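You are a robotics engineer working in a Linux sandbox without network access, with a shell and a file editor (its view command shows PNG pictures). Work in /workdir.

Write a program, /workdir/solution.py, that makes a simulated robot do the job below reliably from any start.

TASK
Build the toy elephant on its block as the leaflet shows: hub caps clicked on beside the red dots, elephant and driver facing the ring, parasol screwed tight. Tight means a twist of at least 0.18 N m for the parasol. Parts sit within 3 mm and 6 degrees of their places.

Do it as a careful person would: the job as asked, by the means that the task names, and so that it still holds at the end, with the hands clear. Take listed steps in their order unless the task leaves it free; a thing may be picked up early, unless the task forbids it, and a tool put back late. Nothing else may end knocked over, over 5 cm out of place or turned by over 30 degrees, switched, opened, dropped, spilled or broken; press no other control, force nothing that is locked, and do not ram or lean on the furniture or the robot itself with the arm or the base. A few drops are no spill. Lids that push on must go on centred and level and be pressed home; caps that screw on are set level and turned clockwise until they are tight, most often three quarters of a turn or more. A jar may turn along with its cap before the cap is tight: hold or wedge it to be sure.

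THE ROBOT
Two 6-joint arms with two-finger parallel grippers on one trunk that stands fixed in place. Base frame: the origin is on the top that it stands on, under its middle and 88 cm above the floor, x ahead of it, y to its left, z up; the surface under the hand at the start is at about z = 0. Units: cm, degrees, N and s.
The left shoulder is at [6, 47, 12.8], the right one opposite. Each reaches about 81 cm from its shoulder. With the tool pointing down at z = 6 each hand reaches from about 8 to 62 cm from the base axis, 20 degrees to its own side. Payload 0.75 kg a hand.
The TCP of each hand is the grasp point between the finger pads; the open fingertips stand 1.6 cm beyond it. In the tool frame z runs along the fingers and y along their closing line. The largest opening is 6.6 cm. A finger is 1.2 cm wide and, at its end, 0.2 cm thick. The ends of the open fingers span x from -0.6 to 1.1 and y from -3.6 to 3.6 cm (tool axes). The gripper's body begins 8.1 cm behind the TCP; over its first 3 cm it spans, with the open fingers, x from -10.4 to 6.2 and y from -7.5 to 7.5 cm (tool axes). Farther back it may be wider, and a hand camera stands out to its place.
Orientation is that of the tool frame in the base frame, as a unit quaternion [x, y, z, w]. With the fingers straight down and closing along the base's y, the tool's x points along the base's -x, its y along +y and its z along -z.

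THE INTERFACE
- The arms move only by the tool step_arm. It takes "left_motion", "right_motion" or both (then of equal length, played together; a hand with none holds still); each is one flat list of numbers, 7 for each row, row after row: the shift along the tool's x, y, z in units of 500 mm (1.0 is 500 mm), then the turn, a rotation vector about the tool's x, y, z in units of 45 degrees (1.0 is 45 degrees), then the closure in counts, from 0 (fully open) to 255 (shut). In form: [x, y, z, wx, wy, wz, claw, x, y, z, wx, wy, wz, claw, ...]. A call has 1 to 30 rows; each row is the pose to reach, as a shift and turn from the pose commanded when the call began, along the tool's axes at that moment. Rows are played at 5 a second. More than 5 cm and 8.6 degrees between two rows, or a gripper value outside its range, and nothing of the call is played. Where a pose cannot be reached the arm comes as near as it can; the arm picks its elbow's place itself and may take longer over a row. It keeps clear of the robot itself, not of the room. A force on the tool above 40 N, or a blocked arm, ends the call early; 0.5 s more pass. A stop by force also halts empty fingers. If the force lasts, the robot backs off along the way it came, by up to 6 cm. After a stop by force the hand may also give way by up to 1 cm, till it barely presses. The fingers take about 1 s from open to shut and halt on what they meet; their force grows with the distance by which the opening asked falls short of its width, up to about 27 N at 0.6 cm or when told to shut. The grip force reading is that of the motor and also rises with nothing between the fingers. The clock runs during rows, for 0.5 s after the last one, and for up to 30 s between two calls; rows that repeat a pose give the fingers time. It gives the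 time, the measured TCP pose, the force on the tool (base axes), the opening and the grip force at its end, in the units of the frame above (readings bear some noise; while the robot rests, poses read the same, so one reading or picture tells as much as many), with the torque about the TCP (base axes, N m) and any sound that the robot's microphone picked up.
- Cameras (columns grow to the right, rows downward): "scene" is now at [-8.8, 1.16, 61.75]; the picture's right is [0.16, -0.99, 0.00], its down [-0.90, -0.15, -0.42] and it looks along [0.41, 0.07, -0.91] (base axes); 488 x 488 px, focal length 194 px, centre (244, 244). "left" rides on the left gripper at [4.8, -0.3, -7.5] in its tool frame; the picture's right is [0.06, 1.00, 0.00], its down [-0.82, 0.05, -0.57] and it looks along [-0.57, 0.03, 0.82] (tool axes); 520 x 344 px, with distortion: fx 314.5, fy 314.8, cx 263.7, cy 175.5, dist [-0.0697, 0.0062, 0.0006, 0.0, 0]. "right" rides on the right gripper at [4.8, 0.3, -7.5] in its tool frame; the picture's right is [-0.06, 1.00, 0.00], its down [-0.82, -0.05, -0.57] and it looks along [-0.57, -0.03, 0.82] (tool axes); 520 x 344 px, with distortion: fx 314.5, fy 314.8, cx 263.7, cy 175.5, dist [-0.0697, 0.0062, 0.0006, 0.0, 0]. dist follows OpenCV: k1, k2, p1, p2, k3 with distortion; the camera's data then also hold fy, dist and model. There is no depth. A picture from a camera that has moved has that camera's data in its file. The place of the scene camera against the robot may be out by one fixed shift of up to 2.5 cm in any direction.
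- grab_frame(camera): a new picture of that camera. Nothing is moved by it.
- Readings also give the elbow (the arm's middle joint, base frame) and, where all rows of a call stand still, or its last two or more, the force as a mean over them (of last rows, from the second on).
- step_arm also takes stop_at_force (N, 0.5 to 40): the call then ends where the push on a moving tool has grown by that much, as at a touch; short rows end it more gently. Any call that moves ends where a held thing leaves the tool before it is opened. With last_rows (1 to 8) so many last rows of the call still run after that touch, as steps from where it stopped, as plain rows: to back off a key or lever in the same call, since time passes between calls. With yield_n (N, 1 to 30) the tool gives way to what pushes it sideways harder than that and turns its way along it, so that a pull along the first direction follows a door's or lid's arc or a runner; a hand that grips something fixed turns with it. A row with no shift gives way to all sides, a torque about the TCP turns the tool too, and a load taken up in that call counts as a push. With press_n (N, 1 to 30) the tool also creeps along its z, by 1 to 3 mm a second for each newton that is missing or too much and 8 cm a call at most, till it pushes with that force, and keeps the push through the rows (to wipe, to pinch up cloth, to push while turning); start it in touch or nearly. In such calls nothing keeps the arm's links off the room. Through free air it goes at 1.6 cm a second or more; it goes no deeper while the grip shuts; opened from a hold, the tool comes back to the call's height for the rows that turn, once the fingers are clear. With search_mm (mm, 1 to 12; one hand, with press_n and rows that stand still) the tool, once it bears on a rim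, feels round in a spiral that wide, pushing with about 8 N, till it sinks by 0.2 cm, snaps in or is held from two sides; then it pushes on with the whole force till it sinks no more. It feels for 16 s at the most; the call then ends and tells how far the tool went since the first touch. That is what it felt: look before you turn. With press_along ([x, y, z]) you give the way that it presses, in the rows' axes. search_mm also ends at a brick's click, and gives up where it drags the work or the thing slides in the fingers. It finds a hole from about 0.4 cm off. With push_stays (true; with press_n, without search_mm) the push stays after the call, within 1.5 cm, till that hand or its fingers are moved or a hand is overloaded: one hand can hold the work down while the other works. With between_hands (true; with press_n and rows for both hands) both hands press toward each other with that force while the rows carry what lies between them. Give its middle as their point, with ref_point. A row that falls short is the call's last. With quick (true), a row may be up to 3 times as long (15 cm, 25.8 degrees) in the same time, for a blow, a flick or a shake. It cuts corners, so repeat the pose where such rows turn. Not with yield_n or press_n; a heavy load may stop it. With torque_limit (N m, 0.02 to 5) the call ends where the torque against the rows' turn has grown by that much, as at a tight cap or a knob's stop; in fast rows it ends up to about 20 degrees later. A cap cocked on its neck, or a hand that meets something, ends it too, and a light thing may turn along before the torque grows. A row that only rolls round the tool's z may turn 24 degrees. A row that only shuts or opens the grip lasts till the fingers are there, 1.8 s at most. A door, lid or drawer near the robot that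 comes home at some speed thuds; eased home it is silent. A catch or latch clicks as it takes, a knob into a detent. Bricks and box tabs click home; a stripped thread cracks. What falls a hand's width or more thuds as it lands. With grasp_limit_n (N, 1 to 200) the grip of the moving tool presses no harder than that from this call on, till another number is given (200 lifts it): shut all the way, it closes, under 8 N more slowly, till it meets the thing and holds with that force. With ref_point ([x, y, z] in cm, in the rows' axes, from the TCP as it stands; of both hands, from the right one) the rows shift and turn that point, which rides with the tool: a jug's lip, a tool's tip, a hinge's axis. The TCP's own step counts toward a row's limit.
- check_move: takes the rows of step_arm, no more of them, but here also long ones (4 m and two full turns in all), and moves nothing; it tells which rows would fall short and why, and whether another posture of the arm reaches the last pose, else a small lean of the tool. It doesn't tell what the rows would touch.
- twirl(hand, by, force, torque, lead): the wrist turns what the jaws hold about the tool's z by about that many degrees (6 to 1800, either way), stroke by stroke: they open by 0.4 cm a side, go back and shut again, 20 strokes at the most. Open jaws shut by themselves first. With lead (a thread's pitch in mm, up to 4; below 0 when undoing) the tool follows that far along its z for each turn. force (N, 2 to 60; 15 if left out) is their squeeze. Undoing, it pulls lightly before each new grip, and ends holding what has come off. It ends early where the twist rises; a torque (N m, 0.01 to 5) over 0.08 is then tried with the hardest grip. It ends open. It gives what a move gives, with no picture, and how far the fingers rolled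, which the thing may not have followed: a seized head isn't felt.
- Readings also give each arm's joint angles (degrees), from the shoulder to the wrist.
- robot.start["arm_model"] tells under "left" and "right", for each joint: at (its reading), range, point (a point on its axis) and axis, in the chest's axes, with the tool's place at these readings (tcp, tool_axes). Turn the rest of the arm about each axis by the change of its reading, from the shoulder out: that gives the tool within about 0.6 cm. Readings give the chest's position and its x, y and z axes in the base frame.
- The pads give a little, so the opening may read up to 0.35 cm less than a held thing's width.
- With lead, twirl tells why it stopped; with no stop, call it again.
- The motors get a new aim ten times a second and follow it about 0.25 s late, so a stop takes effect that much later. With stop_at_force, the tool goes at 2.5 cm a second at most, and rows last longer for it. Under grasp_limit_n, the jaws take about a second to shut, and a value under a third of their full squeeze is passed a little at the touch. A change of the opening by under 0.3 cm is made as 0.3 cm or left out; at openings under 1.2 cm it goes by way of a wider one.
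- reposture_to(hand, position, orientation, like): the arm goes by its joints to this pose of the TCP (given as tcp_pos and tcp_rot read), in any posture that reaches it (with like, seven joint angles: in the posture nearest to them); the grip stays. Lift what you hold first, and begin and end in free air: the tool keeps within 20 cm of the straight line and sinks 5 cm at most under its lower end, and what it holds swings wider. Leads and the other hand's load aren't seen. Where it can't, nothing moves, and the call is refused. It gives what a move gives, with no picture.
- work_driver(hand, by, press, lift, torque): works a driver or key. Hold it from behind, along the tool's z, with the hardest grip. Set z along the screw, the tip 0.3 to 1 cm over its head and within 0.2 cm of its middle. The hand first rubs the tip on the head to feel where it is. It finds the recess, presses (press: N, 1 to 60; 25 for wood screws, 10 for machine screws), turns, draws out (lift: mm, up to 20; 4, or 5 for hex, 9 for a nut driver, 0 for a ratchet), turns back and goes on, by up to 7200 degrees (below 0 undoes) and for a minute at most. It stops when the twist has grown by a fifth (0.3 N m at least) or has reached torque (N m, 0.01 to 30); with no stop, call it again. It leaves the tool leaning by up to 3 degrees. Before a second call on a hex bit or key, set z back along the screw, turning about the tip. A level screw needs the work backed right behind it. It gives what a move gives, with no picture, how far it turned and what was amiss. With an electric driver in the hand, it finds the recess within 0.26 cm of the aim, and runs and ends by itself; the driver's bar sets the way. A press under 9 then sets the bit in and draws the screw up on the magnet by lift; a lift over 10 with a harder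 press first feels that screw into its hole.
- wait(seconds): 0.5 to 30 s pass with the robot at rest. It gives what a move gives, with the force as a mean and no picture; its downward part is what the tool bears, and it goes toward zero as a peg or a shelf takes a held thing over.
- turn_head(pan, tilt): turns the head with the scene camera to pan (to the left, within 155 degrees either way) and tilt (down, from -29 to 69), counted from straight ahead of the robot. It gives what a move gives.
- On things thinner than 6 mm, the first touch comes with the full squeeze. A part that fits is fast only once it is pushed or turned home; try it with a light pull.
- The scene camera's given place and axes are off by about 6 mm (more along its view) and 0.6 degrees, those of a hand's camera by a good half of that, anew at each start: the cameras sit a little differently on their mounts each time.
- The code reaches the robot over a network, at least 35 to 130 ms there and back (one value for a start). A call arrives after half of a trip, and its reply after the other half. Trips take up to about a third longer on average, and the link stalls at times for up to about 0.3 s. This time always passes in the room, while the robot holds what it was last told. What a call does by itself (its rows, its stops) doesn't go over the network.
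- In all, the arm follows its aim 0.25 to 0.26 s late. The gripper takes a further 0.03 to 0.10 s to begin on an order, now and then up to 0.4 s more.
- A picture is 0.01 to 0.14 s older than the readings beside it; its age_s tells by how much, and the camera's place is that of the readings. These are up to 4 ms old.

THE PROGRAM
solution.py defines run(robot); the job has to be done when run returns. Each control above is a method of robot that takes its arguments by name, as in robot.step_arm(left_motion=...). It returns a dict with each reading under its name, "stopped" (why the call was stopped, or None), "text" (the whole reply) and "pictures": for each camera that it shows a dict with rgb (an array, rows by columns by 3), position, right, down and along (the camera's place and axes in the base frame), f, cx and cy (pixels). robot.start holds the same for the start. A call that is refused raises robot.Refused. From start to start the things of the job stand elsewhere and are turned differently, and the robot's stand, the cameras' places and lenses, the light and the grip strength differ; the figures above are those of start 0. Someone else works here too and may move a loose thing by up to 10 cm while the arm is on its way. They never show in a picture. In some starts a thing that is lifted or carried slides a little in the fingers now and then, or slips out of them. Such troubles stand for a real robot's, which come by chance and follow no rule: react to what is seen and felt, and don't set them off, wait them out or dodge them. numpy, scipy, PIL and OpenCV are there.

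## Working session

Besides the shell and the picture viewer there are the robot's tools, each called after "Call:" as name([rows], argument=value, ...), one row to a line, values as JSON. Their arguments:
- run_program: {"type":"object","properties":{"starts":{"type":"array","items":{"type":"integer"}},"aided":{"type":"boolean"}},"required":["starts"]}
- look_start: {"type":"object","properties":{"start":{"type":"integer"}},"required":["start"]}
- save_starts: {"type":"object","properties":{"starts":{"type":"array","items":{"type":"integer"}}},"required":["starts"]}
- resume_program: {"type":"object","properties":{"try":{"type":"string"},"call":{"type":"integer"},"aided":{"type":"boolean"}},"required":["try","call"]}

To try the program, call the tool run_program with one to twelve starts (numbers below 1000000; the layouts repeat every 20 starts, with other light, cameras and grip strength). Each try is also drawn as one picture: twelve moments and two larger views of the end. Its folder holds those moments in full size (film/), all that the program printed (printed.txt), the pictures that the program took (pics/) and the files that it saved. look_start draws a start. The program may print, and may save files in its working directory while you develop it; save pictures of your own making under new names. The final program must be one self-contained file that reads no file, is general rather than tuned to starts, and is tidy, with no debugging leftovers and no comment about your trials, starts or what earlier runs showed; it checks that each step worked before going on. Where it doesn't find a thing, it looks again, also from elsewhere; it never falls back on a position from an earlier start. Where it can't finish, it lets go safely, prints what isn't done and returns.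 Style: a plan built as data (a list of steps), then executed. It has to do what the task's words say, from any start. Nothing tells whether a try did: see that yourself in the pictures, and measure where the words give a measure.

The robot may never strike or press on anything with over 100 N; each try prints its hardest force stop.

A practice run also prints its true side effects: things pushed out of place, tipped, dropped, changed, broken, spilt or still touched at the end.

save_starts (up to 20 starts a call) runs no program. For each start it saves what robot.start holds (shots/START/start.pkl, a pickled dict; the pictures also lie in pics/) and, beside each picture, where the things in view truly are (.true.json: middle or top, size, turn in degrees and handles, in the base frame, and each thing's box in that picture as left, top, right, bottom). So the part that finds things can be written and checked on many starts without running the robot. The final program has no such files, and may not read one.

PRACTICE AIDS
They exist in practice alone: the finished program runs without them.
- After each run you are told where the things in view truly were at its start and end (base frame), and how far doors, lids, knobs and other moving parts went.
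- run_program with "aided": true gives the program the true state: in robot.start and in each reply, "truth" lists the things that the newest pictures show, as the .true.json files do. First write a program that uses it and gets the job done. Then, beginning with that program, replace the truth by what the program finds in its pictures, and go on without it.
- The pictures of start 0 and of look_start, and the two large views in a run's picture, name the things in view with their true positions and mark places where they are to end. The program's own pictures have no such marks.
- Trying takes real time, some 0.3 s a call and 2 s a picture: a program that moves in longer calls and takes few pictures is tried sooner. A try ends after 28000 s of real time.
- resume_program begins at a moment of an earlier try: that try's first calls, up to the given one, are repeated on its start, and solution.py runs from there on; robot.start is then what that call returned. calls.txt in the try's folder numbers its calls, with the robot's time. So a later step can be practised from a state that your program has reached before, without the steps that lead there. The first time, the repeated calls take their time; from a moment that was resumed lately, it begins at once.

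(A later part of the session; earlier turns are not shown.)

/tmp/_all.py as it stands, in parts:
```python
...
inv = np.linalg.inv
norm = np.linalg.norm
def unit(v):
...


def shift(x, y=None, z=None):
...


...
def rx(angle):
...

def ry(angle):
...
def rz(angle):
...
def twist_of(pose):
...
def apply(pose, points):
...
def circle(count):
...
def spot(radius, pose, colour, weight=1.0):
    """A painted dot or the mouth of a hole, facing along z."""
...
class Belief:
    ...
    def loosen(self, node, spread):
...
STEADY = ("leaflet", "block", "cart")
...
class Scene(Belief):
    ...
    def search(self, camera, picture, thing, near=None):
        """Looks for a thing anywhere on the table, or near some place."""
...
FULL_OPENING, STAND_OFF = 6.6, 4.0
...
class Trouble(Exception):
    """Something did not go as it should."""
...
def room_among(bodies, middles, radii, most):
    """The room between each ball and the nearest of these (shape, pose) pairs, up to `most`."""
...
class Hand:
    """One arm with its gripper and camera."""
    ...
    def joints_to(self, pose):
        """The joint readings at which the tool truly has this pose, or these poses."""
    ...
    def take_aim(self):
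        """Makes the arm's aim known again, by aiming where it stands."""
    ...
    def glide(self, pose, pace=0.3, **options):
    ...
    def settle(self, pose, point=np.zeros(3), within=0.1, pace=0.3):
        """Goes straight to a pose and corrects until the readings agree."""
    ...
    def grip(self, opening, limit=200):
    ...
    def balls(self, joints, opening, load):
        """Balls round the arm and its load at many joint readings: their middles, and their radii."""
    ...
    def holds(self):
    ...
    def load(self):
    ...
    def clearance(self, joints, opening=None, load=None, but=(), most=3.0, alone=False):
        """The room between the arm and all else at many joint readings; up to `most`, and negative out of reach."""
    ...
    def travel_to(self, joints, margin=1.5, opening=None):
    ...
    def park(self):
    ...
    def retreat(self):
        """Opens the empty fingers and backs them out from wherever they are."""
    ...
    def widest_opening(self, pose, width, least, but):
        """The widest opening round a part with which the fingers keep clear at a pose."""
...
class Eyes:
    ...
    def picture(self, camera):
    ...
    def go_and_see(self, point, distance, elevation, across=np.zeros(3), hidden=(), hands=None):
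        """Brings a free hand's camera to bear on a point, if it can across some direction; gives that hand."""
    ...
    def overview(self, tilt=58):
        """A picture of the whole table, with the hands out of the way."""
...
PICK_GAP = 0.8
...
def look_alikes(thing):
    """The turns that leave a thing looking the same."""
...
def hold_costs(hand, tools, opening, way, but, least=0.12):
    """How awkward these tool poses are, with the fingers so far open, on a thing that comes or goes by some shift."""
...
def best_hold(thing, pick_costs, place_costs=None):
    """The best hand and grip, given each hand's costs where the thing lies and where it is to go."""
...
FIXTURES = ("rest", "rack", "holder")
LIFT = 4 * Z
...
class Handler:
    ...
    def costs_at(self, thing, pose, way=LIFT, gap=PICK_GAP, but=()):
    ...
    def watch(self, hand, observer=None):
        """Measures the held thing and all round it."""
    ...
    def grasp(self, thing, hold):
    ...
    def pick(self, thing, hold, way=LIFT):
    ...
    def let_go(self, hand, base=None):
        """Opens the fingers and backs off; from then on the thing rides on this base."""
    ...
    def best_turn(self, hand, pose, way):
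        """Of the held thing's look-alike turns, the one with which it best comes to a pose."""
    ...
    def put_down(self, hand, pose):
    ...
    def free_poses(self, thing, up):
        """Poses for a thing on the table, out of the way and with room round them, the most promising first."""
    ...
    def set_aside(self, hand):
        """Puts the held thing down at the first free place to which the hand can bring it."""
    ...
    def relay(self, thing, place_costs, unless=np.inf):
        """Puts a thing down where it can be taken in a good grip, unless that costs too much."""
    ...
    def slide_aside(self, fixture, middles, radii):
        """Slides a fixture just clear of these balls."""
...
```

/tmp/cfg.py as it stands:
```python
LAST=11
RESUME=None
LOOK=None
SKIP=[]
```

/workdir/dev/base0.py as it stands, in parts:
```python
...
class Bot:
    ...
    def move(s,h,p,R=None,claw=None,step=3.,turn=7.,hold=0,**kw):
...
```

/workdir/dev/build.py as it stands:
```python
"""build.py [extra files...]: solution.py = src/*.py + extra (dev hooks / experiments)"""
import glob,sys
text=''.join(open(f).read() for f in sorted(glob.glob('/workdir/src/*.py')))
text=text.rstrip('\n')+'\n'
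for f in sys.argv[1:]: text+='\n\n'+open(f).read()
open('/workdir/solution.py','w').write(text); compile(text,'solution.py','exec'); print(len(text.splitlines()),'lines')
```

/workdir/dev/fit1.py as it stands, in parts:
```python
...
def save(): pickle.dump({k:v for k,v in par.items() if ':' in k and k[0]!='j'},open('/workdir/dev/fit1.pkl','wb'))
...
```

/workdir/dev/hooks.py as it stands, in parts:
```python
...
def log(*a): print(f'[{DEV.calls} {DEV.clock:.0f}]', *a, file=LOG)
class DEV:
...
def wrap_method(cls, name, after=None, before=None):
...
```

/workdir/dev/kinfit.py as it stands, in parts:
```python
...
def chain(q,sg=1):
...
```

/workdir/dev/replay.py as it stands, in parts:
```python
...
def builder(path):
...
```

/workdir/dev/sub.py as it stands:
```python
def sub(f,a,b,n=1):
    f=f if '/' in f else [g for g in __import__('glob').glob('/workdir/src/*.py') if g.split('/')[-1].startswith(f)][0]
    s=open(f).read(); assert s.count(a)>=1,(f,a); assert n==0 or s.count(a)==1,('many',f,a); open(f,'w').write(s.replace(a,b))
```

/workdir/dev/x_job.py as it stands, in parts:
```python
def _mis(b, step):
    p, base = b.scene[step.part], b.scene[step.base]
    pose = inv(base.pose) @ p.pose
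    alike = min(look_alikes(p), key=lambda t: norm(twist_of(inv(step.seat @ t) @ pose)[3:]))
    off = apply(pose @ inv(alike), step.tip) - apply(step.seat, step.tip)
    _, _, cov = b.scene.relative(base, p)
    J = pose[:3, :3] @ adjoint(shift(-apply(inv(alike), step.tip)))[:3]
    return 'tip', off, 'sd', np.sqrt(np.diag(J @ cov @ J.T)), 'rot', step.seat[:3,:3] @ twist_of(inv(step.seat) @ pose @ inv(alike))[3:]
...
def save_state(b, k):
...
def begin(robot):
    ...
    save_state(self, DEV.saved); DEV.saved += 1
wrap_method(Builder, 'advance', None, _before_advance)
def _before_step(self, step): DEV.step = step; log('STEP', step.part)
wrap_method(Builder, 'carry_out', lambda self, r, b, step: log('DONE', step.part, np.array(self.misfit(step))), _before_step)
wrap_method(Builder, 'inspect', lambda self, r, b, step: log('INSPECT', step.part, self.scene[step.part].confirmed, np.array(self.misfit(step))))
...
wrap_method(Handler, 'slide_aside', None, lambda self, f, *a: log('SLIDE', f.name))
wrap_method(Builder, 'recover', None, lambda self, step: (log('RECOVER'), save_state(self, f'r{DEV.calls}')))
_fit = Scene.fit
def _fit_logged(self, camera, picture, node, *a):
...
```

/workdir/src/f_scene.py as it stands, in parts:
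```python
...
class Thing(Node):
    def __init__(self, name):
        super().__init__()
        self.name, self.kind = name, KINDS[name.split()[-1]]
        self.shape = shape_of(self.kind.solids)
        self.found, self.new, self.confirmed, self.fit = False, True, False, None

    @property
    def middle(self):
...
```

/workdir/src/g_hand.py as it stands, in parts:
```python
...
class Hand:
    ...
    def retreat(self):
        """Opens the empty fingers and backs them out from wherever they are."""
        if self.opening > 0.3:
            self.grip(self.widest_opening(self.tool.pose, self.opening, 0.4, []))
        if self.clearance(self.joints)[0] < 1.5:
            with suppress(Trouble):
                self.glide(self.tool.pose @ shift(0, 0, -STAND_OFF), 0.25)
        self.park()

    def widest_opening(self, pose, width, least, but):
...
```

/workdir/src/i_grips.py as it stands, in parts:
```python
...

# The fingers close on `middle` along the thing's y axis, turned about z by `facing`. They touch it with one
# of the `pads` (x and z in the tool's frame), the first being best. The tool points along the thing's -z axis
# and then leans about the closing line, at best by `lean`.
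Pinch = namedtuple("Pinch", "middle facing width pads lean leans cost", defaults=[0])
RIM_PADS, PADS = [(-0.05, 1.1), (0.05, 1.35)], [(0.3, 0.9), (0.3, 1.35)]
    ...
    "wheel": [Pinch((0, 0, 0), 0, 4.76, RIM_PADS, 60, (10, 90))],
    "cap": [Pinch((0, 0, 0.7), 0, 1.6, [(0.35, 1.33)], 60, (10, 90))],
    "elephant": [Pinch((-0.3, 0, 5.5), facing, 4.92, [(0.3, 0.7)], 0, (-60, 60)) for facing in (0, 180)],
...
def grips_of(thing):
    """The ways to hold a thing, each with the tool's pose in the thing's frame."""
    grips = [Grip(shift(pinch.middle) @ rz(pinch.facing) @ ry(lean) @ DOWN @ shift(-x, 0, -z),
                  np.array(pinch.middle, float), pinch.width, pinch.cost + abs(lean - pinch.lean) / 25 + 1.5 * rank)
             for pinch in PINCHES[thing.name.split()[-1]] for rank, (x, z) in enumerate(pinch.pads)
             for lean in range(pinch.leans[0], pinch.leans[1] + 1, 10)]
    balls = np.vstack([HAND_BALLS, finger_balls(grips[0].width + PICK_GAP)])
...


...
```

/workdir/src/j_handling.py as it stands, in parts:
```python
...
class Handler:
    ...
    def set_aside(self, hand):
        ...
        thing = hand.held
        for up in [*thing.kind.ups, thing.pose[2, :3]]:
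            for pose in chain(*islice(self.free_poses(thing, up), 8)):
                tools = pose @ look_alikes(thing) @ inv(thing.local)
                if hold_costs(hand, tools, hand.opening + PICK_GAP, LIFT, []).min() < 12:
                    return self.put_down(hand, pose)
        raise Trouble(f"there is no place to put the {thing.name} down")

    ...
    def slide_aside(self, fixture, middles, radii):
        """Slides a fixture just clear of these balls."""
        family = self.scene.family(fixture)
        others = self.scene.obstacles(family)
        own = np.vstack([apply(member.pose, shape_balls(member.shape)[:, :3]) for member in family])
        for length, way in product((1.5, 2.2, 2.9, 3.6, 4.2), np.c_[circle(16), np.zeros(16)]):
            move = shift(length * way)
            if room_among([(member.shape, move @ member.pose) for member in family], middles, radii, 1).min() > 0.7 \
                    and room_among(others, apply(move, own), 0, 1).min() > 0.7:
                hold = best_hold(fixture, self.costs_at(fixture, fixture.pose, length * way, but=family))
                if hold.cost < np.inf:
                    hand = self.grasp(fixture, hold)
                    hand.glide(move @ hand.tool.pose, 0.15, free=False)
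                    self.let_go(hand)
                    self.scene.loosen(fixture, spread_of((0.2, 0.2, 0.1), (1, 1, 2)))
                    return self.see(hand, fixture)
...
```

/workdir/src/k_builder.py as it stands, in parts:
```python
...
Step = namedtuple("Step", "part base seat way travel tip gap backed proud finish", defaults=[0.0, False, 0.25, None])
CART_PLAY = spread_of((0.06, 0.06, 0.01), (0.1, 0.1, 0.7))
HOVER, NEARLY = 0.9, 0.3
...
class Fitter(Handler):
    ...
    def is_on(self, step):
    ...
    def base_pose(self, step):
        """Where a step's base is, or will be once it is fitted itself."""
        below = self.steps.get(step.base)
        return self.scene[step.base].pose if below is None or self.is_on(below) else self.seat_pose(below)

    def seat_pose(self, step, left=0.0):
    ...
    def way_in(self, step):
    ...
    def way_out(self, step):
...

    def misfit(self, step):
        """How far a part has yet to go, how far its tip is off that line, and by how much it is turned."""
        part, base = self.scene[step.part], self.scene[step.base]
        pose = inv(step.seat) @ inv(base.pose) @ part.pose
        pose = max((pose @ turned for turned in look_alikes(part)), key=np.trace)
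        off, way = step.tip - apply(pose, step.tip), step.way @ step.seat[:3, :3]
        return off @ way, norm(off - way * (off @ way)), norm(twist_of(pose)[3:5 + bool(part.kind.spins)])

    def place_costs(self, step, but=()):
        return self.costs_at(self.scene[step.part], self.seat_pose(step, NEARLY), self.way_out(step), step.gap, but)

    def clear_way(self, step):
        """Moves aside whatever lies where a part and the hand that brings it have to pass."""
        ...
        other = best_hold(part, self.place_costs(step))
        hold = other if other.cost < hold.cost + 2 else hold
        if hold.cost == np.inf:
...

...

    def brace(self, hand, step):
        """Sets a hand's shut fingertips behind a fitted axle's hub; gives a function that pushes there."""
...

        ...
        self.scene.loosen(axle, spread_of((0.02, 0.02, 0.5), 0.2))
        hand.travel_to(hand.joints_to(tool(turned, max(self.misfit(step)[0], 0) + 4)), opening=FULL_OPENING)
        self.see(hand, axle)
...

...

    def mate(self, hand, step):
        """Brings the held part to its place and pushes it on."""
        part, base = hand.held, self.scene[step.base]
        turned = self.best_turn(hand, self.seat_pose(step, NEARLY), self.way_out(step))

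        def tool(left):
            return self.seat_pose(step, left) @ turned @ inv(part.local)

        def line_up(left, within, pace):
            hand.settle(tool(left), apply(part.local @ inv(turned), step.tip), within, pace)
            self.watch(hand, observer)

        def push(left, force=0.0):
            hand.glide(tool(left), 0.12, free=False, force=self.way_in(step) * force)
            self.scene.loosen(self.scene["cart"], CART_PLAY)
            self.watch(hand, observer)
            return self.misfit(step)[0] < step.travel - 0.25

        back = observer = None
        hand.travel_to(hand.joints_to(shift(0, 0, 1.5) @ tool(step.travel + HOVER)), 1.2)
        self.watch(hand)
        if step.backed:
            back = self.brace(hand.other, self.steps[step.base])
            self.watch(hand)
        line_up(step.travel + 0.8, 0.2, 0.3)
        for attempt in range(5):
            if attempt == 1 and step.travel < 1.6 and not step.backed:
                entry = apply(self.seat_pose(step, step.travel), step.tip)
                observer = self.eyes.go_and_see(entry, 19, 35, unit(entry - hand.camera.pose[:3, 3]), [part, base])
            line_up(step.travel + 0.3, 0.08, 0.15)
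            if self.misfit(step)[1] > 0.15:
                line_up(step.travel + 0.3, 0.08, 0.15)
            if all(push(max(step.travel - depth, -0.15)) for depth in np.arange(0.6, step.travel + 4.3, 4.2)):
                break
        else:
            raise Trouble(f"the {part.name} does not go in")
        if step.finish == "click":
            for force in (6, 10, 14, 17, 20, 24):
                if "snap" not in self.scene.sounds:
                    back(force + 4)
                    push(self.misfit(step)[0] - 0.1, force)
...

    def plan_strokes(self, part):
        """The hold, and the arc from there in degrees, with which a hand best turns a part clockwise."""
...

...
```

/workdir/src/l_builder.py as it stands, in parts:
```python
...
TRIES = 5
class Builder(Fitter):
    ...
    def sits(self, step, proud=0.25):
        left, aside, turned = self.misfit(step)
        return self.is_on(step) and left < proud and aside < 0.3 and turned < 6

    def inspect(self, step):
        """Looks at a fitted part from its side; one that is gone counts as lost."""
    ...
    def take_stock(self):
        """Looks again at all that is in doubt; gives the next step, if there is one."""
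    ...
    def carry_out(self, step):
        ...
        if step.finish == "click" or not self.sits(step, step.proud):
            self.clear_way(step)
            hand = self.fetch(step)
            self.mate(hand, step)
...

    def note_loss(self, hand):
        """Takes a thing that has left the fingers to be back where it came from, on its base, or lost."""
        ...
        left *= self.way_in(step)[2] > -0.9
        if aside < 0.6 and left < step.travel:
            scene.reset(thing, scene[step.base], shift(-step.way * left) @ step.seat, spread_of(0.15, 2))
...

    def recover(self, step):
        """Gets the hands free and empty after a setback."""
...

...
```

View /tmp/a.png

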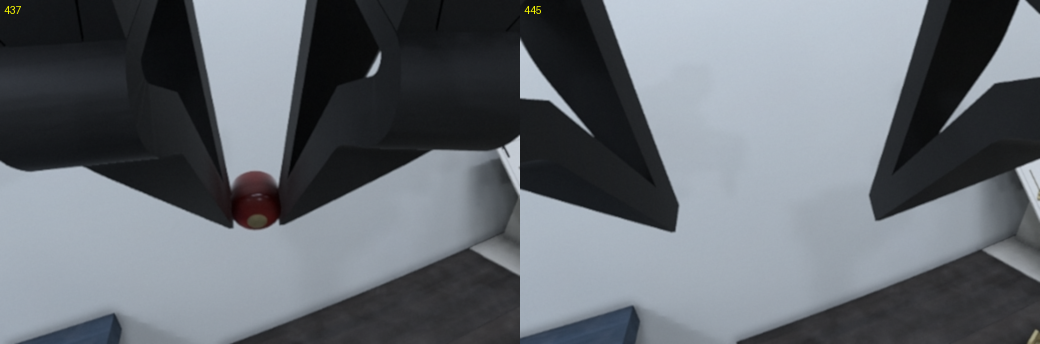

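```bash
cd /workdir; python3 - <<'E'
exec(open('/workdir/dev/sub.py').read())
# grips
sub('i_','[(0.35, 1.33)], 60, (10, 90))]','[(0.35, 1.33)], 60, (10, 140))]')
# hand
sub('g_','''        if self.opening > 0.3:
            self.grip(self.widest_opening(self.tool.pose, self.opening, 0.4, []))
        if self.clearance(self.joints)[0] < 1.5:
            with suppress(Trouble):
                self.glide(self.tool.pose @ shift(0, 0, -STAND_OFF), 0.25)
        self.park()
''','''        opening = self.widest_opening(self.tool.pose, self.opening, 0.4, [])
        if 0.3 < self.opening < opening - 0.3:
            self.grip(opening)
        back = self.tool.pose @ shift(0, 0, -STAND_OFF)
        here, there = self.clearance(self.joints_to(np.array([self.tool.pose, back])), most=1.5)
        if there > here + 0.1:
            self.glide(back, 0.25)
        self.park()
''')
# handling
sub('j_','''        for up in [*thing.kind.ups, thing.pose[2, :3]]:
            for pose in chain(*islice(self.free_poses(thing, up), 8)):
                tools = pose @ look_alikes(thing) @ inv(thing.local)
                if hold_costs(hand, tools, hand.opening + PICK_GAP, LIFT, []).min() < 12:
                    return self.put_down(hand, pose)
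''','''        for up, drop in product([*thing.kind.ups, thing.pose[2, :3]], (0, 0.4, 1.0)):
            for pose in chain(*islice(self.free_poses(thing, up), 8)):
                tools = shift(0, 0, drop) @ pose @ look_alikes(thing) @ inv(thing.local)
                if hold_costs(hand, tools, hand.opening + PICK_GAP, LIFT, []).min() < 12:
                    return self.put_down(hand, shift(0, 0, drop) @ pose)
''')
sub('j_','''        """Slides a fixture just clear of these balls."""
        family = self.scene.family(fixture)
''','''        """Slides a fixture just clear of these balls, and never far from where it was found."""
        family = self.scene.family(fixture)
''')
sub('j_','''            move = shift(length * way)
            if room_among([(member.shape, move @ member.pose) for member in family], middles, radii, 1).min() > 0.7 \\
                    and room_among(others, apply(move, own), 0, 1).min() > 0.7:
                hold = best_hold(fixture, self.costs_at(fixture, fixture.pose, length * way, but=family))
                if hold.cost < np.inf:
                    hand = self.grasp(fixture, hold)
                    hand.glide(move @ hand.tool.pose, 0.15, free=False)
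''','''            move = shift(length * way - fixture.slid)
            if room_among([(member.shape, move @ member.pose) for member in family], middles, radii, 1).min() > 0.7 \\
                    and room_among(others, apply(move, own), 0, 1).min() > 0.7:
                hold = best_hold(fixture, self.costs_at(fixture, fixture.pose, move[:3, 3], but=family))
                if hold.cost < np.inf:
                    hand, fixture.slid = self.grasp(fixture, hold), length * way
                    hand.glide(move @ hand.tool.pose, 0.15, free=False)
''')
sub('f_','''self.found, self.new, self.confirmed, self.fit = False, True, False, None
''','''self.found, self.new, self.confirmed, self.fit = False, True, False, None
        self.slid = np.zeros(3)
''')
# fitter
sub('k_','''        """Where a step's base is, or will be once it is fitted itself."""
        below = self.steps.get(step.base)
        return self.scene[step.base].pose if below is None or self.is_on(below) else self.seat_pose(below)
''','''        """Where a step's base is, or will be once it is fitted and pushed home itself."""
        below = self.steps.get(step.base)
        if below and not self.is_on(below):
            return self.seat_pose(below)
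        return shift(self.misfit(below)[0] * self.way_in(below) if step.backed else 0) @ self.scene[step.base].pose
''')
sub('k_','''    def misfit(self, step):
        """How far a part has yet to go, how far its tip is off that line, and by how much it is turned."""
        part, base = self.scene[step.part], self.scene[step.base]
        pose = inv(step.seat) @ inv(base.pose) @ part.pose
        pose = max((pose @ turned for turned in look_alikes(part)), key=np.trace)
        off, way = step.tip - apply(pose, step.tip), step.way @ step.seat[:3, :3]
        return off @ way, norm(off - way * (off @ way)), norm(twist_of(pose)[3:5 + bool(part.kind.spins)])
''','''    def misfit(self, step, point=(0, 0, 0)):
        """How far a part has yet to go, how a point of it lies off that line, and by how much it is turned."""
        part, seat = self.scene[step.part], self.scene[step.base].pose @ step.seat
        pose = max((inv(seat) @ part.pose @ turned for turned in look_alikes(part)), key=np.trace)
        off, way = apply(pose, point) - point, step.way @ step.seat[:3, :3]
        aside = seat[:3, :3] @ (off - way * (off @ way))
        return Misfit(-off @ way, aside, norm(twist_of(pose)[3:5 + bool(part.kind.spins)]))
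''')
sub('k_','''CART_PLAY =''','''Misfit = namedtuple("Misfit", "left aside turned")
CART_PLAY =''')
sub('k_','misfit(step)[0]','misfit(step).left',0); sub('k_','misfit(below)[0]','misfit(below).left',0)
s=open('/workdir/src/k_builder.py').read()
a=s.index('    def clear_way'); b=s.index('    def brace')
s=s[:a]+'''    def clear_way(self, part, pose, way, gap, needless):
        """Moves aside what hinders a hand that takes a part to or from a pose, unless that gains too little."""
        scene = self.scene
        loose = [thing for thing in scene.things.values() if thing.found and thing.parent is None
                 and thing.name not in STEADY and part not in scene.family(thing)[:1 if gap <= 0 else None]]
        hold = best_hold(part, self.costs_at(part, pose, way, gap, list(chain(*map(scene.family, loose)))))
        if hold.cost == np.inf:
            raise Trouble(f"no hand reaches the {part.name} or its place")
        plain = best_hold(part, self.costs_at(part, pose, way, gap))
        hold = plain if plain.cost < hold.cost + needless else hold
        tool = pose @ hold.turned @ hold.grip.pose
        tools = np.array([shift(way * share) @ tool for share in np.linspace(0, 1, 16)])
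        middles, radii = hold.hand.balls(hold.hand.joints_to(tools), hold.grip.width + PICK_GAP, (part, inv(hold.grip.pose)))
        for thing in loose:
            bodies = [(member.shape, member.pose) for member in scene.family(thing) if member is not part]
            if room_among(bodies, middles, radii, 1).min() < 0.25:
                if thing.name in FIXTURES:
                    self.slide_aside(thing, middles, radii)
                else:
                    self.relay(thing, self.place_costs(self.steps[thing.name]))

    def fetch(self, step):
        """Takes a part in a grip with which it can be fitted, and with its way free; gives the hand."""
        part = self.scene[step.part]
        self.clear_way(part, self.seat_pose(step, NEARLY), self.way_out(step), step.gap, 2)
        place_costs = self.place_costs(step)
        if self.is_on(step):
            way = self.way_out(step)
            return self.pick(part, best_hold(part, self.costs_at(part, part.pose, way, step.gap), place_costs), way)
        if best_hold(part, self.costs_at(part, part.pose)).cost == np.inf:
            self.clear_way(part, part.pose, LIFT, PICK_GAP, 0)
        hold = best_hold(part, self.costs_at(part, part.pose), place_costs)
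        if hold.cost > best_hold(part, place_costs).cost + 6:
            self.relay(part, place_costs, unless=hold.cost - 5)
            hold = best_hold(part, self.costs_at(part, part.pose), place_costs)
        return self.pick(part, hold)

'''+s[b:]
a=s.index('    def mate'); b=s.index('    def plan_strokes')
s=s[:a]+'''    def mate(self, hand, step):
        """Brings the held part to its place and pushes it on."""
        part, base = hand.held, self.scene[step.base]
        turned = self.best_turn(hand, self.seat_pose(step, NEARLY), self.way_out(step))
        back, observer, aside = None, None, np.zeros(3)

        def tool(left):
            return shift(aside) @ self.seat_pose(step, left) @ turned @ inv(part.local)

        def line_up(left, within, pace):
            hand.settle(tool(left), apply(part.local @ inv(turned), step.tip), within, pace)
            self.watch(hand, observer)

        def push(left, force=0.0):
            hand.glide(tool(max(left, -0.15)), 0.12, free=False, force=self.way_in(step) * force)
            self.scene.loosen(self.scene["cart"], CART_PLAY)
            self.watch(hand, observer)
            return self.misfit(step).left

        def enter(offsets):
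            """Pushes the tip in; if it butts on the rim, slides it to these offsets round the spot."""
            aside[:] = 0
            line_up(step.travel + 0.3, 0.08, 0.15)
            if norm(self.misfit(step, step.tip).aside) > 0.15:
                line_up(step.travel + 0.3, 0.08, 0.15)
            stall = push(step.travel - 0.6)
            if stall < step.travel - 0.25:
                return True
            middle = -self.misfit(step, step.tip).aside
            for offset in offsets:
                aside[:] = middle + self.seat_pose(step)[:3, :2] @ offset
                if push(stall - 0.45) < stall - 0.27:
                    return True
            return False

        hand.travel_to(hand.joints_to(shift(0, 0, 1.5) @ tool(step.travel + HOVER)), 1.2)
        self.watch(hand)
        if step.backed:
            back = self.brace(hand.other, self.steps[step.base])
            self.watch(hand)
        line_up(step.travel + 0.8, 0.2, 0.3)
        for size in (0.2 * step.backed, 0.2, 0.33):
            if enter([(0, 0), *size * circle(int(32 * size))] if size else []):
                break
            if step.travel < 1.6 and not step.backed and not observer:
                entry = apply(self.seat_pose(step, step.travel), step.tip)
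                observer = self.eyes.go_and_see(entry, 19, 35, unit(entry - hand.camera.pose[:3, 3]), [part, base])
        else:
            raise Trouble(f"the {part.name} does not go in")
        for left in np.arange(step.travel - 4.8, -4.3, -4.2):
            push(left)
            aside[:] = 0
        if step.finish == "click":
            for force in (6, 10, 14, 17, 20, 24):
                if "snap" not in self.scene.sounds:
                    back(force + 4)
                    push(self.misfit(step).left - 0.1, force)
            if "snap" not in self.scene.sounds:
                raise Trouble(f"the {part.name} does not click on")

'''+s[b:]
open('/workdir/src/k_builder.py','w').write(s)
E
grep -n "def circle" -A4 src/*.py; python3 -c "
import numpy as np
for t in (8.35,1.95,.9,.5,1.52,1.25,.68,.91): print(t,np.arange(t-4.8,-4.3,-4.2))"
```

```text
src/b_shapes.py:24:def circle(count):
src/b_shapes.py-25-    a = np.arange(count) * 2 * np.pi / count
src/b_shapes.py-26-    return np.c_[np.cos(a), np.sin(a)]
src/b_shapes.py-27-
src/b_shapes.py-28-
8.35 [ 3.55 -0.65]
1.95 [-2.85]
0.9 [-3.9]
0.5 []
1.52 [-3.28]
1.25 [-3.55]
0.68 [-4.12]
0.91 [-3.89]
```

```bash
cd /workdir; python3 - <<'E'
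exec(open('/workdir/dev/sub.py').read())
sub('k_','''    def clear_way(self, part, pose, way, gap, needless):
        """Moves aside what hinders a hand that takes a part to or from a pose, unless that gains too little."""''','''    def clear_way(self, part, pose, way, gap, stays=None):
        """Moves aside what hinders the hand that takes a part to or from a pose."""''')
sub('k_','''and thing.name not in STEADY and part not in scene.family(thing)[:1 if gap <= 0 else None]]''','''and thing.name not in STEADY and thing not in (part, stays)]''')
sub('k_','hold.cost + needless','hold.cost + 2')
sub('k_','self.way_out(step), step.gap, 2)','self.way_out(step), step.gap)')
sub('k_','LIFT, PICK_GAP, 0)','LIFT, PICK_GAP, stays=part.parent)')
sub('k_','''                if push(stall - 0.45) < stall - 0.27:
                    return True
''','''                if push(stall - 0.45) < stall - 0.27:
                    aside[:] = self.misfit(step, step.tip).aside
                    return True
''')
sub('k_','''        for left in np.arange(step.travel - 4.8, -4.3, -4.2):
            push(left)
            aside[:] = 0
''','''        for left in np.arange(step.travel - 4.8, -4.4, -4.2):
            push(left)
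''')
sub('k_','''    def place_costs(self, step, but=()):
        return self.costs_at(self.scene[step.part], self.seat_pose(step, NEARLY), self.way_out(step), step.gap, but)''','''    def place_costs(self, step):
        return self.costs_at(self.scene[step.part], self.seat_pose(step, NEARLY), self.way_out(step), step.gap)''')
s=open('/workdir/src/l_builder.py').read()
a=s.index('    def recover')
s=s[:a]+'''    def free_hands(self):
        """Gets both hands empty and out of the work."""
        for hand in self.hands:
            if hand.held and hand.held.name in FIXTURES:
                self.let_go(hand)
            if hand.holds():
                step = self.steps[hand.held.name]
                left, aside, _ = self.misfit(step, step.tip)
                if left < step.travel + HOVER / 2 and norm(aside) < 1.5:
                    hand.glide(shift(self.way_out(step) + left * self.way_in(step)) @ hand.tool.pose, 0.2)
            if hand.held and not hand.holds():
                self.note_loss(hand)
        for hand in sorted(self.hands, key=Hand.holds):
            if hand.held:
                self.set_aside(hand)
            hand.retreat()

    def doubt(self, step):
        """Marks a part, and the fixture that it lies in, to be looked at again."""
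        part = self.scene[step.part]
        part.confirmed = False
        if part.parent in map(self.scene.__getitem__, FIXTURES):
            part.parent.confirmed = False

    def look_over(self):
        """Tells whether all the parts are still there."""
        for step in self.steps.values():
            if self.is_on(step):
                self.inspect(step)
        return len(self.done) == len(self.steps)

    def build(self):
        """Tells what is not done in the end."""
        step, setbacks = None, Counter()
        for hand in self.hands:
            hand.take_aim()
        while max(setbacks.values(), default=0) < TRIES:
            try:
                self.free_hands()
                step = self.take_stock()
                if step:
                    self.carry_out(step)
                elif self.look_over():
                    break
            except Trouble as trouble:
                print(f"Setback: {trouble}.")
                setbacks[step and step.part] += 1
                if step:
                    self.doubt(step)
        with suppress(Trouble):
            self.free_hands()
        return [name for name, step in self.steps.items() if name not in self.done or not self.sits(step, 0.3)]


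'''
open('/workdir/src/l_builder.py','w').write(s)
sub('l_','left < proud and aside < 0.3','left < proud and norm(aside) < 0.3')
sub('l_','if aside < 0.6 and','if norm(aside) < 0.6 and')
sub('l_','''            self.clear_way(step)
''','')
# dev hooks
sub('/workdir/dev/x_job.py',"wrap_method(Builder, 'advance', None, _before_advance)","wrap_method(Builder, 'free_hands', None, _before_advance)\ndef _m(self, step): m = self.misfit(step); return np.array([m.left, norm(m.aside), m.turned])")
sub('/workdir/dev/x_job.py',"np.array(self.misfit(step))","_m(self, step)",0)
sub('/workdir/dev/x_job.py',"wrap_method(Builder, 'recover', None, lambda self, step: (log('RECOVER'), save_state(self, f'r{DEV.calls}')))\n","")
sub('/workdir/dev/x_job.py',"    J = pose[:3, :3]","    _, aside, _ = b.misfit(step, step.tip); return 'tip left %.2f' % b.misfit(step).left, 'aside', aside, 'rot', b.seat_pose(step)[:3,:3] @ twist_of(inv(step.seat) @ pose @ inv(alike))[3:]\n    J = pose[:3, :3]")
E
python3 dev/mk.py 11; timeout 550 python3 dev/dry.py 0,17,11 | cut -c1-400
```

```text
2312 lines
0 22s seat:l1/-40 faxle:l7/-100 eleph:l3/-60 raxle:l1/-110 fwhee:r5/80 drive:r2/10 <r tight 0.06 2.54 glide/settle> rwhee:r5/90 <l tight -0.02 3.00 glide/settle> fcap:r5/80 FAIL rear cap: no hand reaches the rear cap or its place 146 82
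17 33s faxle:l5/-110 raxle:l2/-100 rack:r2/-0 fwhee:r4/80 rwhee:r3/90 <l tight -0.02 3.00 glide/settle> fcap:r5/80 rcap:r5/90 rcap:r2/60 eleph:l0/-10 eleph:r0/-0 rest:l0/-0 saddl:l2/-50 saddl:r2/-30 seat:l0/-20 drive:r1/-0 paras:r3/-80 screw r2/100 277 157
11 24s faxle:l6/-100 eleph:l0/-0 raxle:l2/-90 fwhee:r3/70 rwhee:r3/60 fcap:r3/70 rcap:r4/80 eleph:l0/-0 saddl:l5/-10 seat:l0/-10 drive:r2/10 paras:r2/30 screw r2/100 229 137
```

```bash
cd /workdir; python3 - <<'E'
exec(open('/workdir/dev/sub.py').read())
sub('i_','''# The fingers close on `middle` along the thing's y axis, turned about z by `facing`. They touch it with one
# of the `pads` (x and z in the tool's frame), the first being best. The tool points along the thing's -z axis
# and then leans about the closing line, at best by `lean`.
Pinch = namedtuple("Pinch", "middle facing width pads lean leans cost", defaults=[0])''','''# The fingers close on `middle` along the thing's y axis, turned about z by `facing`, or about x by `roll`. They
# touch it with one of the `pads` (x and z in the tool's frame), the first being best. The tool points along the
# thing's -z axis, turned likewise, and then leans about the closing line, at best by `lean`.
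Pinch = namedtuple("Pinch", "middle facing width pads lean leans cost roll", defaults=[0, 0])''')
sub('i_','''    "cap": [Pinch((0, 0, 0.7), 0, 1.6, [(0.35, 1.33)], 60, (10, 140))],''','''    "cap": [Pinch((0, 0, 0.7), 0, 1.6, [(0.35, 1.33)], 60, (10, 120)),
            *(Pinch((0, 0, 0.77), 0, 1.53, [(0.35, 1.33)], 0, (0, 0), 3, roll) for roll in (90, -90))],''')
sub('i_','rz(pinch.facing) @ ry(lean)','rz(pinch.facing) @ rx(pinch.roll) @ ry(lean)')
E
timeout 550 python3 dev/dry.py 0 | cut -c1-400; python3 - <<'E'
exec(open('/workdir/dev/replay.py').read())
b=builder('/workdir/runs/027_start23/states/4.pkl')
print({h.side:c.min(1) for h,c in b.place_costs(b.steps['front cap']).items()})
E
ls runs/027_start23/looks | head -3; grep -l leaflet runs/027_start2*/log.txt; grep "search scene leaflet" runs/027_start23/log.txt
```

```text
0 44s seat:l1/-40 faxle:l7/-100 eleph:l3/-60 raxle:l1/-110 fwhee:r5/80 drive:r2/10 <r tight 0.06 2.54 glide/settle> rwhee:r5/90 <l tight -0.02 3.00 glide/settle> fcap:r5/80 rcap:r5/-0 rcap:r2/60 eleph:r0/-0 saddl:l5/-30 seat:l1/-40 drive:l2/10 paras:r5/-110 screw l2/100 278 155
{'left': array([ inf,  inf,  inf,  inf,  inf,  inf,  inf, 2.54,  inf,  inf,  inf,  inf,  inf,  inf]), 'right': array([ inf, 0.64, 0.3 , 0.39, 0.49, 0.52, 0.51, 1.77,  inf,  inf,  inf,  inf,  inf,  inf])}
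10.pkl
100.pkl
102.pkl
runs/027_start23/log.txt
runs/027_start25/log.txt
runs/027_start26/log.txt
[6 11] search scene leaflet True [55.31 10.03 13.25] up [-0. -0.  1.] share 0.77
```

```bash
cd /workdir; ls; ls runs | head -30 | tr '\n' ' '; ls runs/004*/pics runs/002*/pics 2>/dev/null | head -40 | tr '\n' ' '
```

```text
dev
pics
runs
shots
solution.py
src
start0
002_start1 003_start1 004_start1 005_start1 005_start21 005_start41 006_start0 006_start21 006_start41 007_start1 007_start21 008_start1 008_start22 009_start1 009_start22 010_start1 011_start1 012_start12 012_start3 013_start3 014_start0 014_start3 015_start3 016_start3 017_start11 017_start2 017_start4 018_start3 019_start4 020_start4 runs/002_start1/pics: 000_left.json 000_left.png 000_right.json 000_right.png 000_scene.json 000_scene.png  runs/004_start1/pics: 000_left.json 000_left.png 000_right.json 000_right.png 000_scene.json 000_scene.png 002_right.json 002_right.png 005_right.json 005_right.png 007_right.json 007_right.png 010_right.json 010_right.png 012_right.json 012_right.png 015_right.json 015_right.png 017_right.json 017_right.png 019_right.json 019_right.png 022_right.json 022_right.png 024_right.json 024_right.png 027_right.json 027_right.png 029_right.json 029_right.png 032_right.json 
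```

```bash
cd /workdir; python3 - <<'E'
import glob,json,numpy as np
from PIL import Image
best=[]
for f in glob.glob('runs/00[4-9]_start1/pics/*_*.json')+glob.glob('runs/006_start21/pics/*.json'):
    if 'true' in f or 'scene' in f: continue
    d=json.load(open(f)); p=np.array(d['position']); a=np.array(d['along']); v=np.array([48,3,14])-p
    c=a@v/np.linalg.norm(v)
    if c>0.93: best.append((np.linalg.norm(v),c,f))
for b in sorted(best)[:8]: print(b)
ims=[Image.open(b[2].replace('.json','.png')).rotate(180).resize((1040,688),Image.BICUBIC) for b in sorted(best)[:2]]
S=Image.new('RGB',(2080,688))
for k,im in enumerate(ims): S.paste(im,(k*1040,0))
S.save('/tmp/a.png')
E
```

```text
(np.float64(53.034393557388775), np.float64(0.9523266622318806), 'runs/004_start1/pics/108_left.json')
```

View /tmp/a.png

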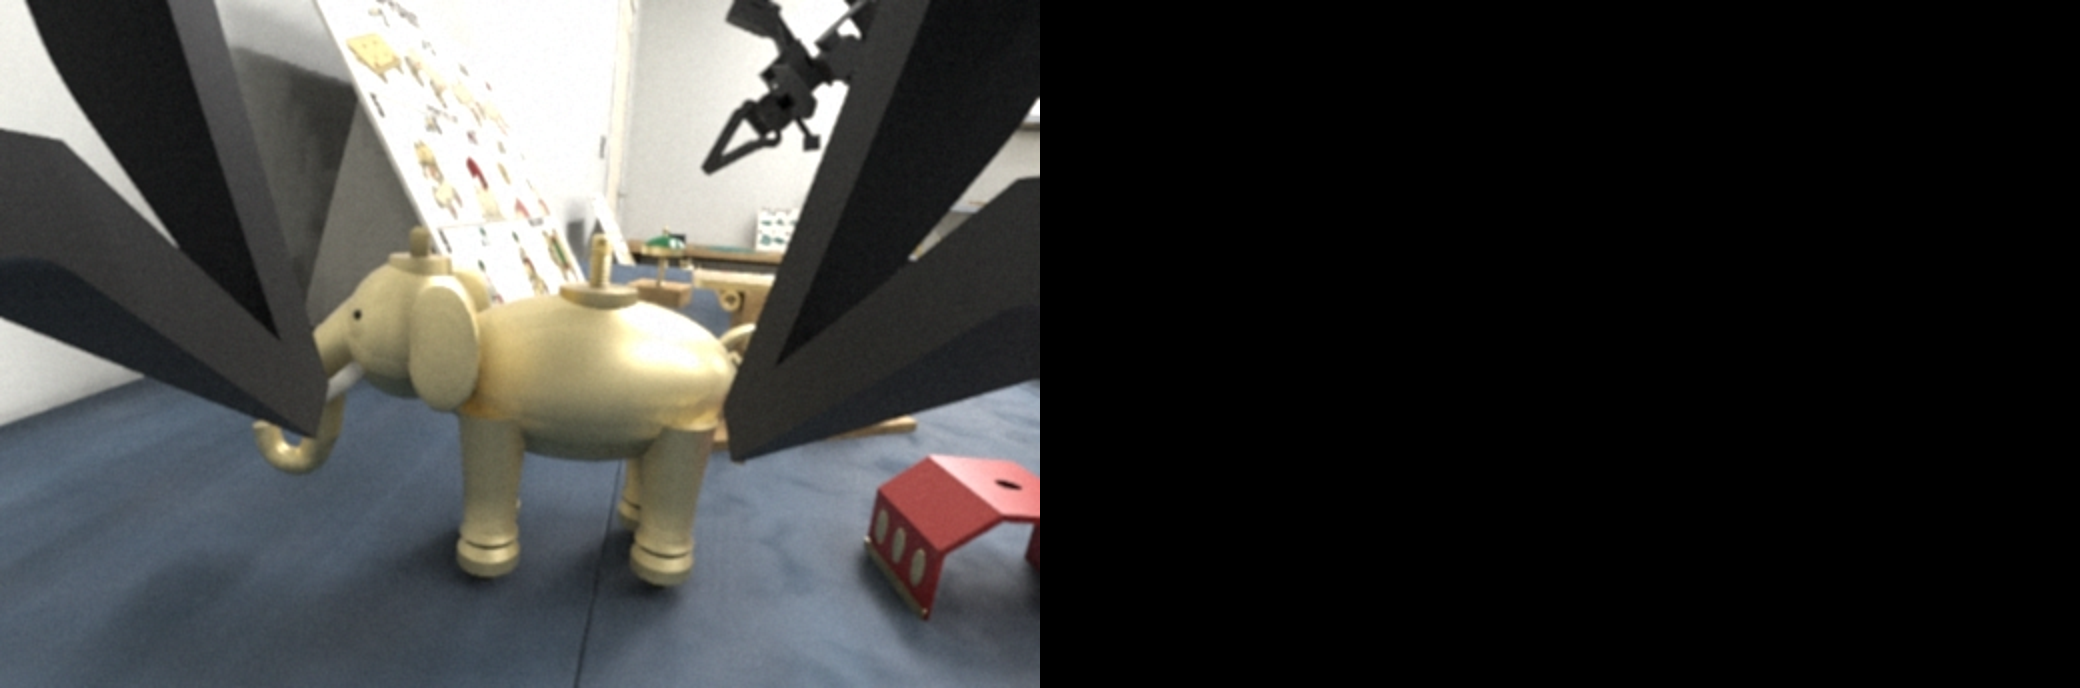

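```bash
cd /workdir; cat > dev/x_leaf.py <<'E'
def run(robot):
    b, _ = begin(robot)
    for hand in b.hands: hand.take_aim()
    pic = b.eyes.overview(); sc = b.scene
    for n in ('leaflet', 'block', 'elephant'): sc.search(b.eyes.head, pic, sc[n])
    from PIL import Image
    for k, y in enumerate((-8, 8)):
        p = apply(sc['leaflet'].pose, (-2.3, y, 13.5))
        h = b.eyes.go_and_see(p, 28, 28, sc['leaflet'].pose[:3, 1] * 2)
        Image.fromarray(b.eyes.picture(h.camera).rgb).save(f'leaf{k}.png'); h.park()
E
python3 dev/mk.py 11 dev/x_leaf.py
```

```text
2325 lines
```

Call:
run_program(starts=[2])

```text
start 2: the program ran to its end; ended at 33 s after 12 calls; force stops 0; side effects: none; picture: runs/030_start2/film.png
truly, at the start (base frame, cm): wheeled axle middle [33.1, 16.6, 3.0], turned 92.0 degrees; spoked wheel middle [21.9, -22.0, 3.0], turned 34.0 degrees; wheeled axle middle [39.9, 16.9, 3.0], turned 92.0 degrees; spoked wheel middle [27.5, -18.2, 3.0], turned 34.0 degrees; brass elephant middle [53.9, 28.6, 5.0], turned -76.0 degrees; red saddle middle [17.3, 5.2, 1.7], turned 25.0 degrees; round seat middle [19.2, 35.9, 1.0], turned 179.0 degrees; elephant driver middle [40.2, -12.8, 2.0], turned 145.0 degrees; red hub cap middle [31.0, -23.4, 3.0], turned 34.0 degrees; parasol middle [41.8, -27.7, 4.4], turned -101.0 degrees; toy cart middle [36.8, -2.0, 4.7], turned -90.0 degrees; wheel rack middle [26.5, -22.5, 1.2], turned -56.0 degrees; parasol block middle [41.8, -27.7, 1.0], turned -101.0 degrees; axle rest middle [36.4, 16.9, 1.6], turned -88.0 degrees; toy elephant leaflet middle [63.7, -9.0, 13.3], turned -88.0 degrees
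truly, at the end (base frame, cm): wheeled axle middle [33.1, 16.6, 3.0], turned 92.0 degrees; spoked wheel middle [21.9, -22.0, 3.0], turned 34.0 degrees; wheeled axle middle [39.9, 16.9, 3.0], turned 92.0 degrees; spoked wheel middle [27.5, -18.2, 3.0], turned 34.0 degrees; brass elephant middle [53.9, 28.6, 5.0], turned -76.0 degrees; red saddle middle [17.3, 5.2, 1.7], turned 25.0 degrees; round seat middle [19.2, 35.9, 1.0], turned 179.0 degrees; elephant driver middle [40.2, -12.8, 2.0], turned 145.0 degrees; red hub cap middle [31.0, -23.4, 3.0], turned 34.0 degrees; parasol middle [41.8, -27.7, 4.4], turned -101.0 degrees; parasol block middle [41.8, -27.7, 1.0], turned -101.0 degrees; wheel rack middle [26.5, -22.5, 1.2], turned -56.0 degrees; axle rest middle [36.4, 16.9, 1.6], turned -88.0 degrees
```

```bash
cd /workdir; python3 - <<'E'
from PIL import Image
S=Image.new('RGB',(2080,688))
for k in (0,1): S.paste(Image.open(f'runs/030_start2/leaf{1-k}.png').rotate(180).resize((1040,688),Image.LANCZOS),(k*1040,0))
S.save('/tmp/a.png')
E
```

```text
(no output)
```

View /tmp/a.png

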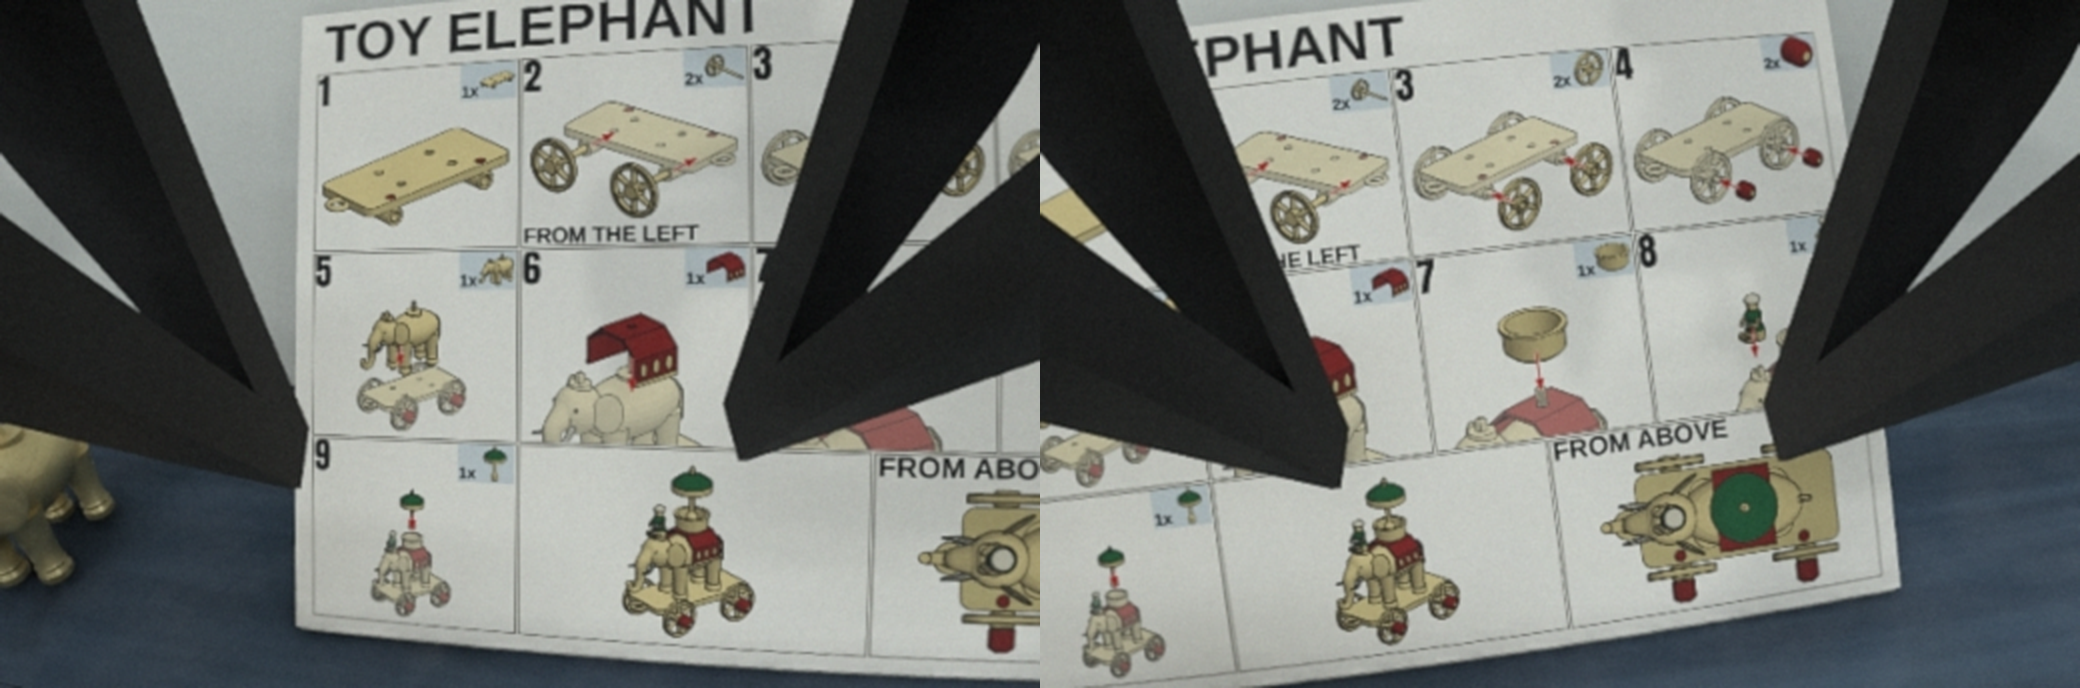

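```bash
cd /workdir; python3 dev/mk.py 11; (while true; do free -m | awk '/Mem/{print $3}'; sleep 60; done > /tmp/mem.txt &) ; echo
```

```text
2313 lines
```

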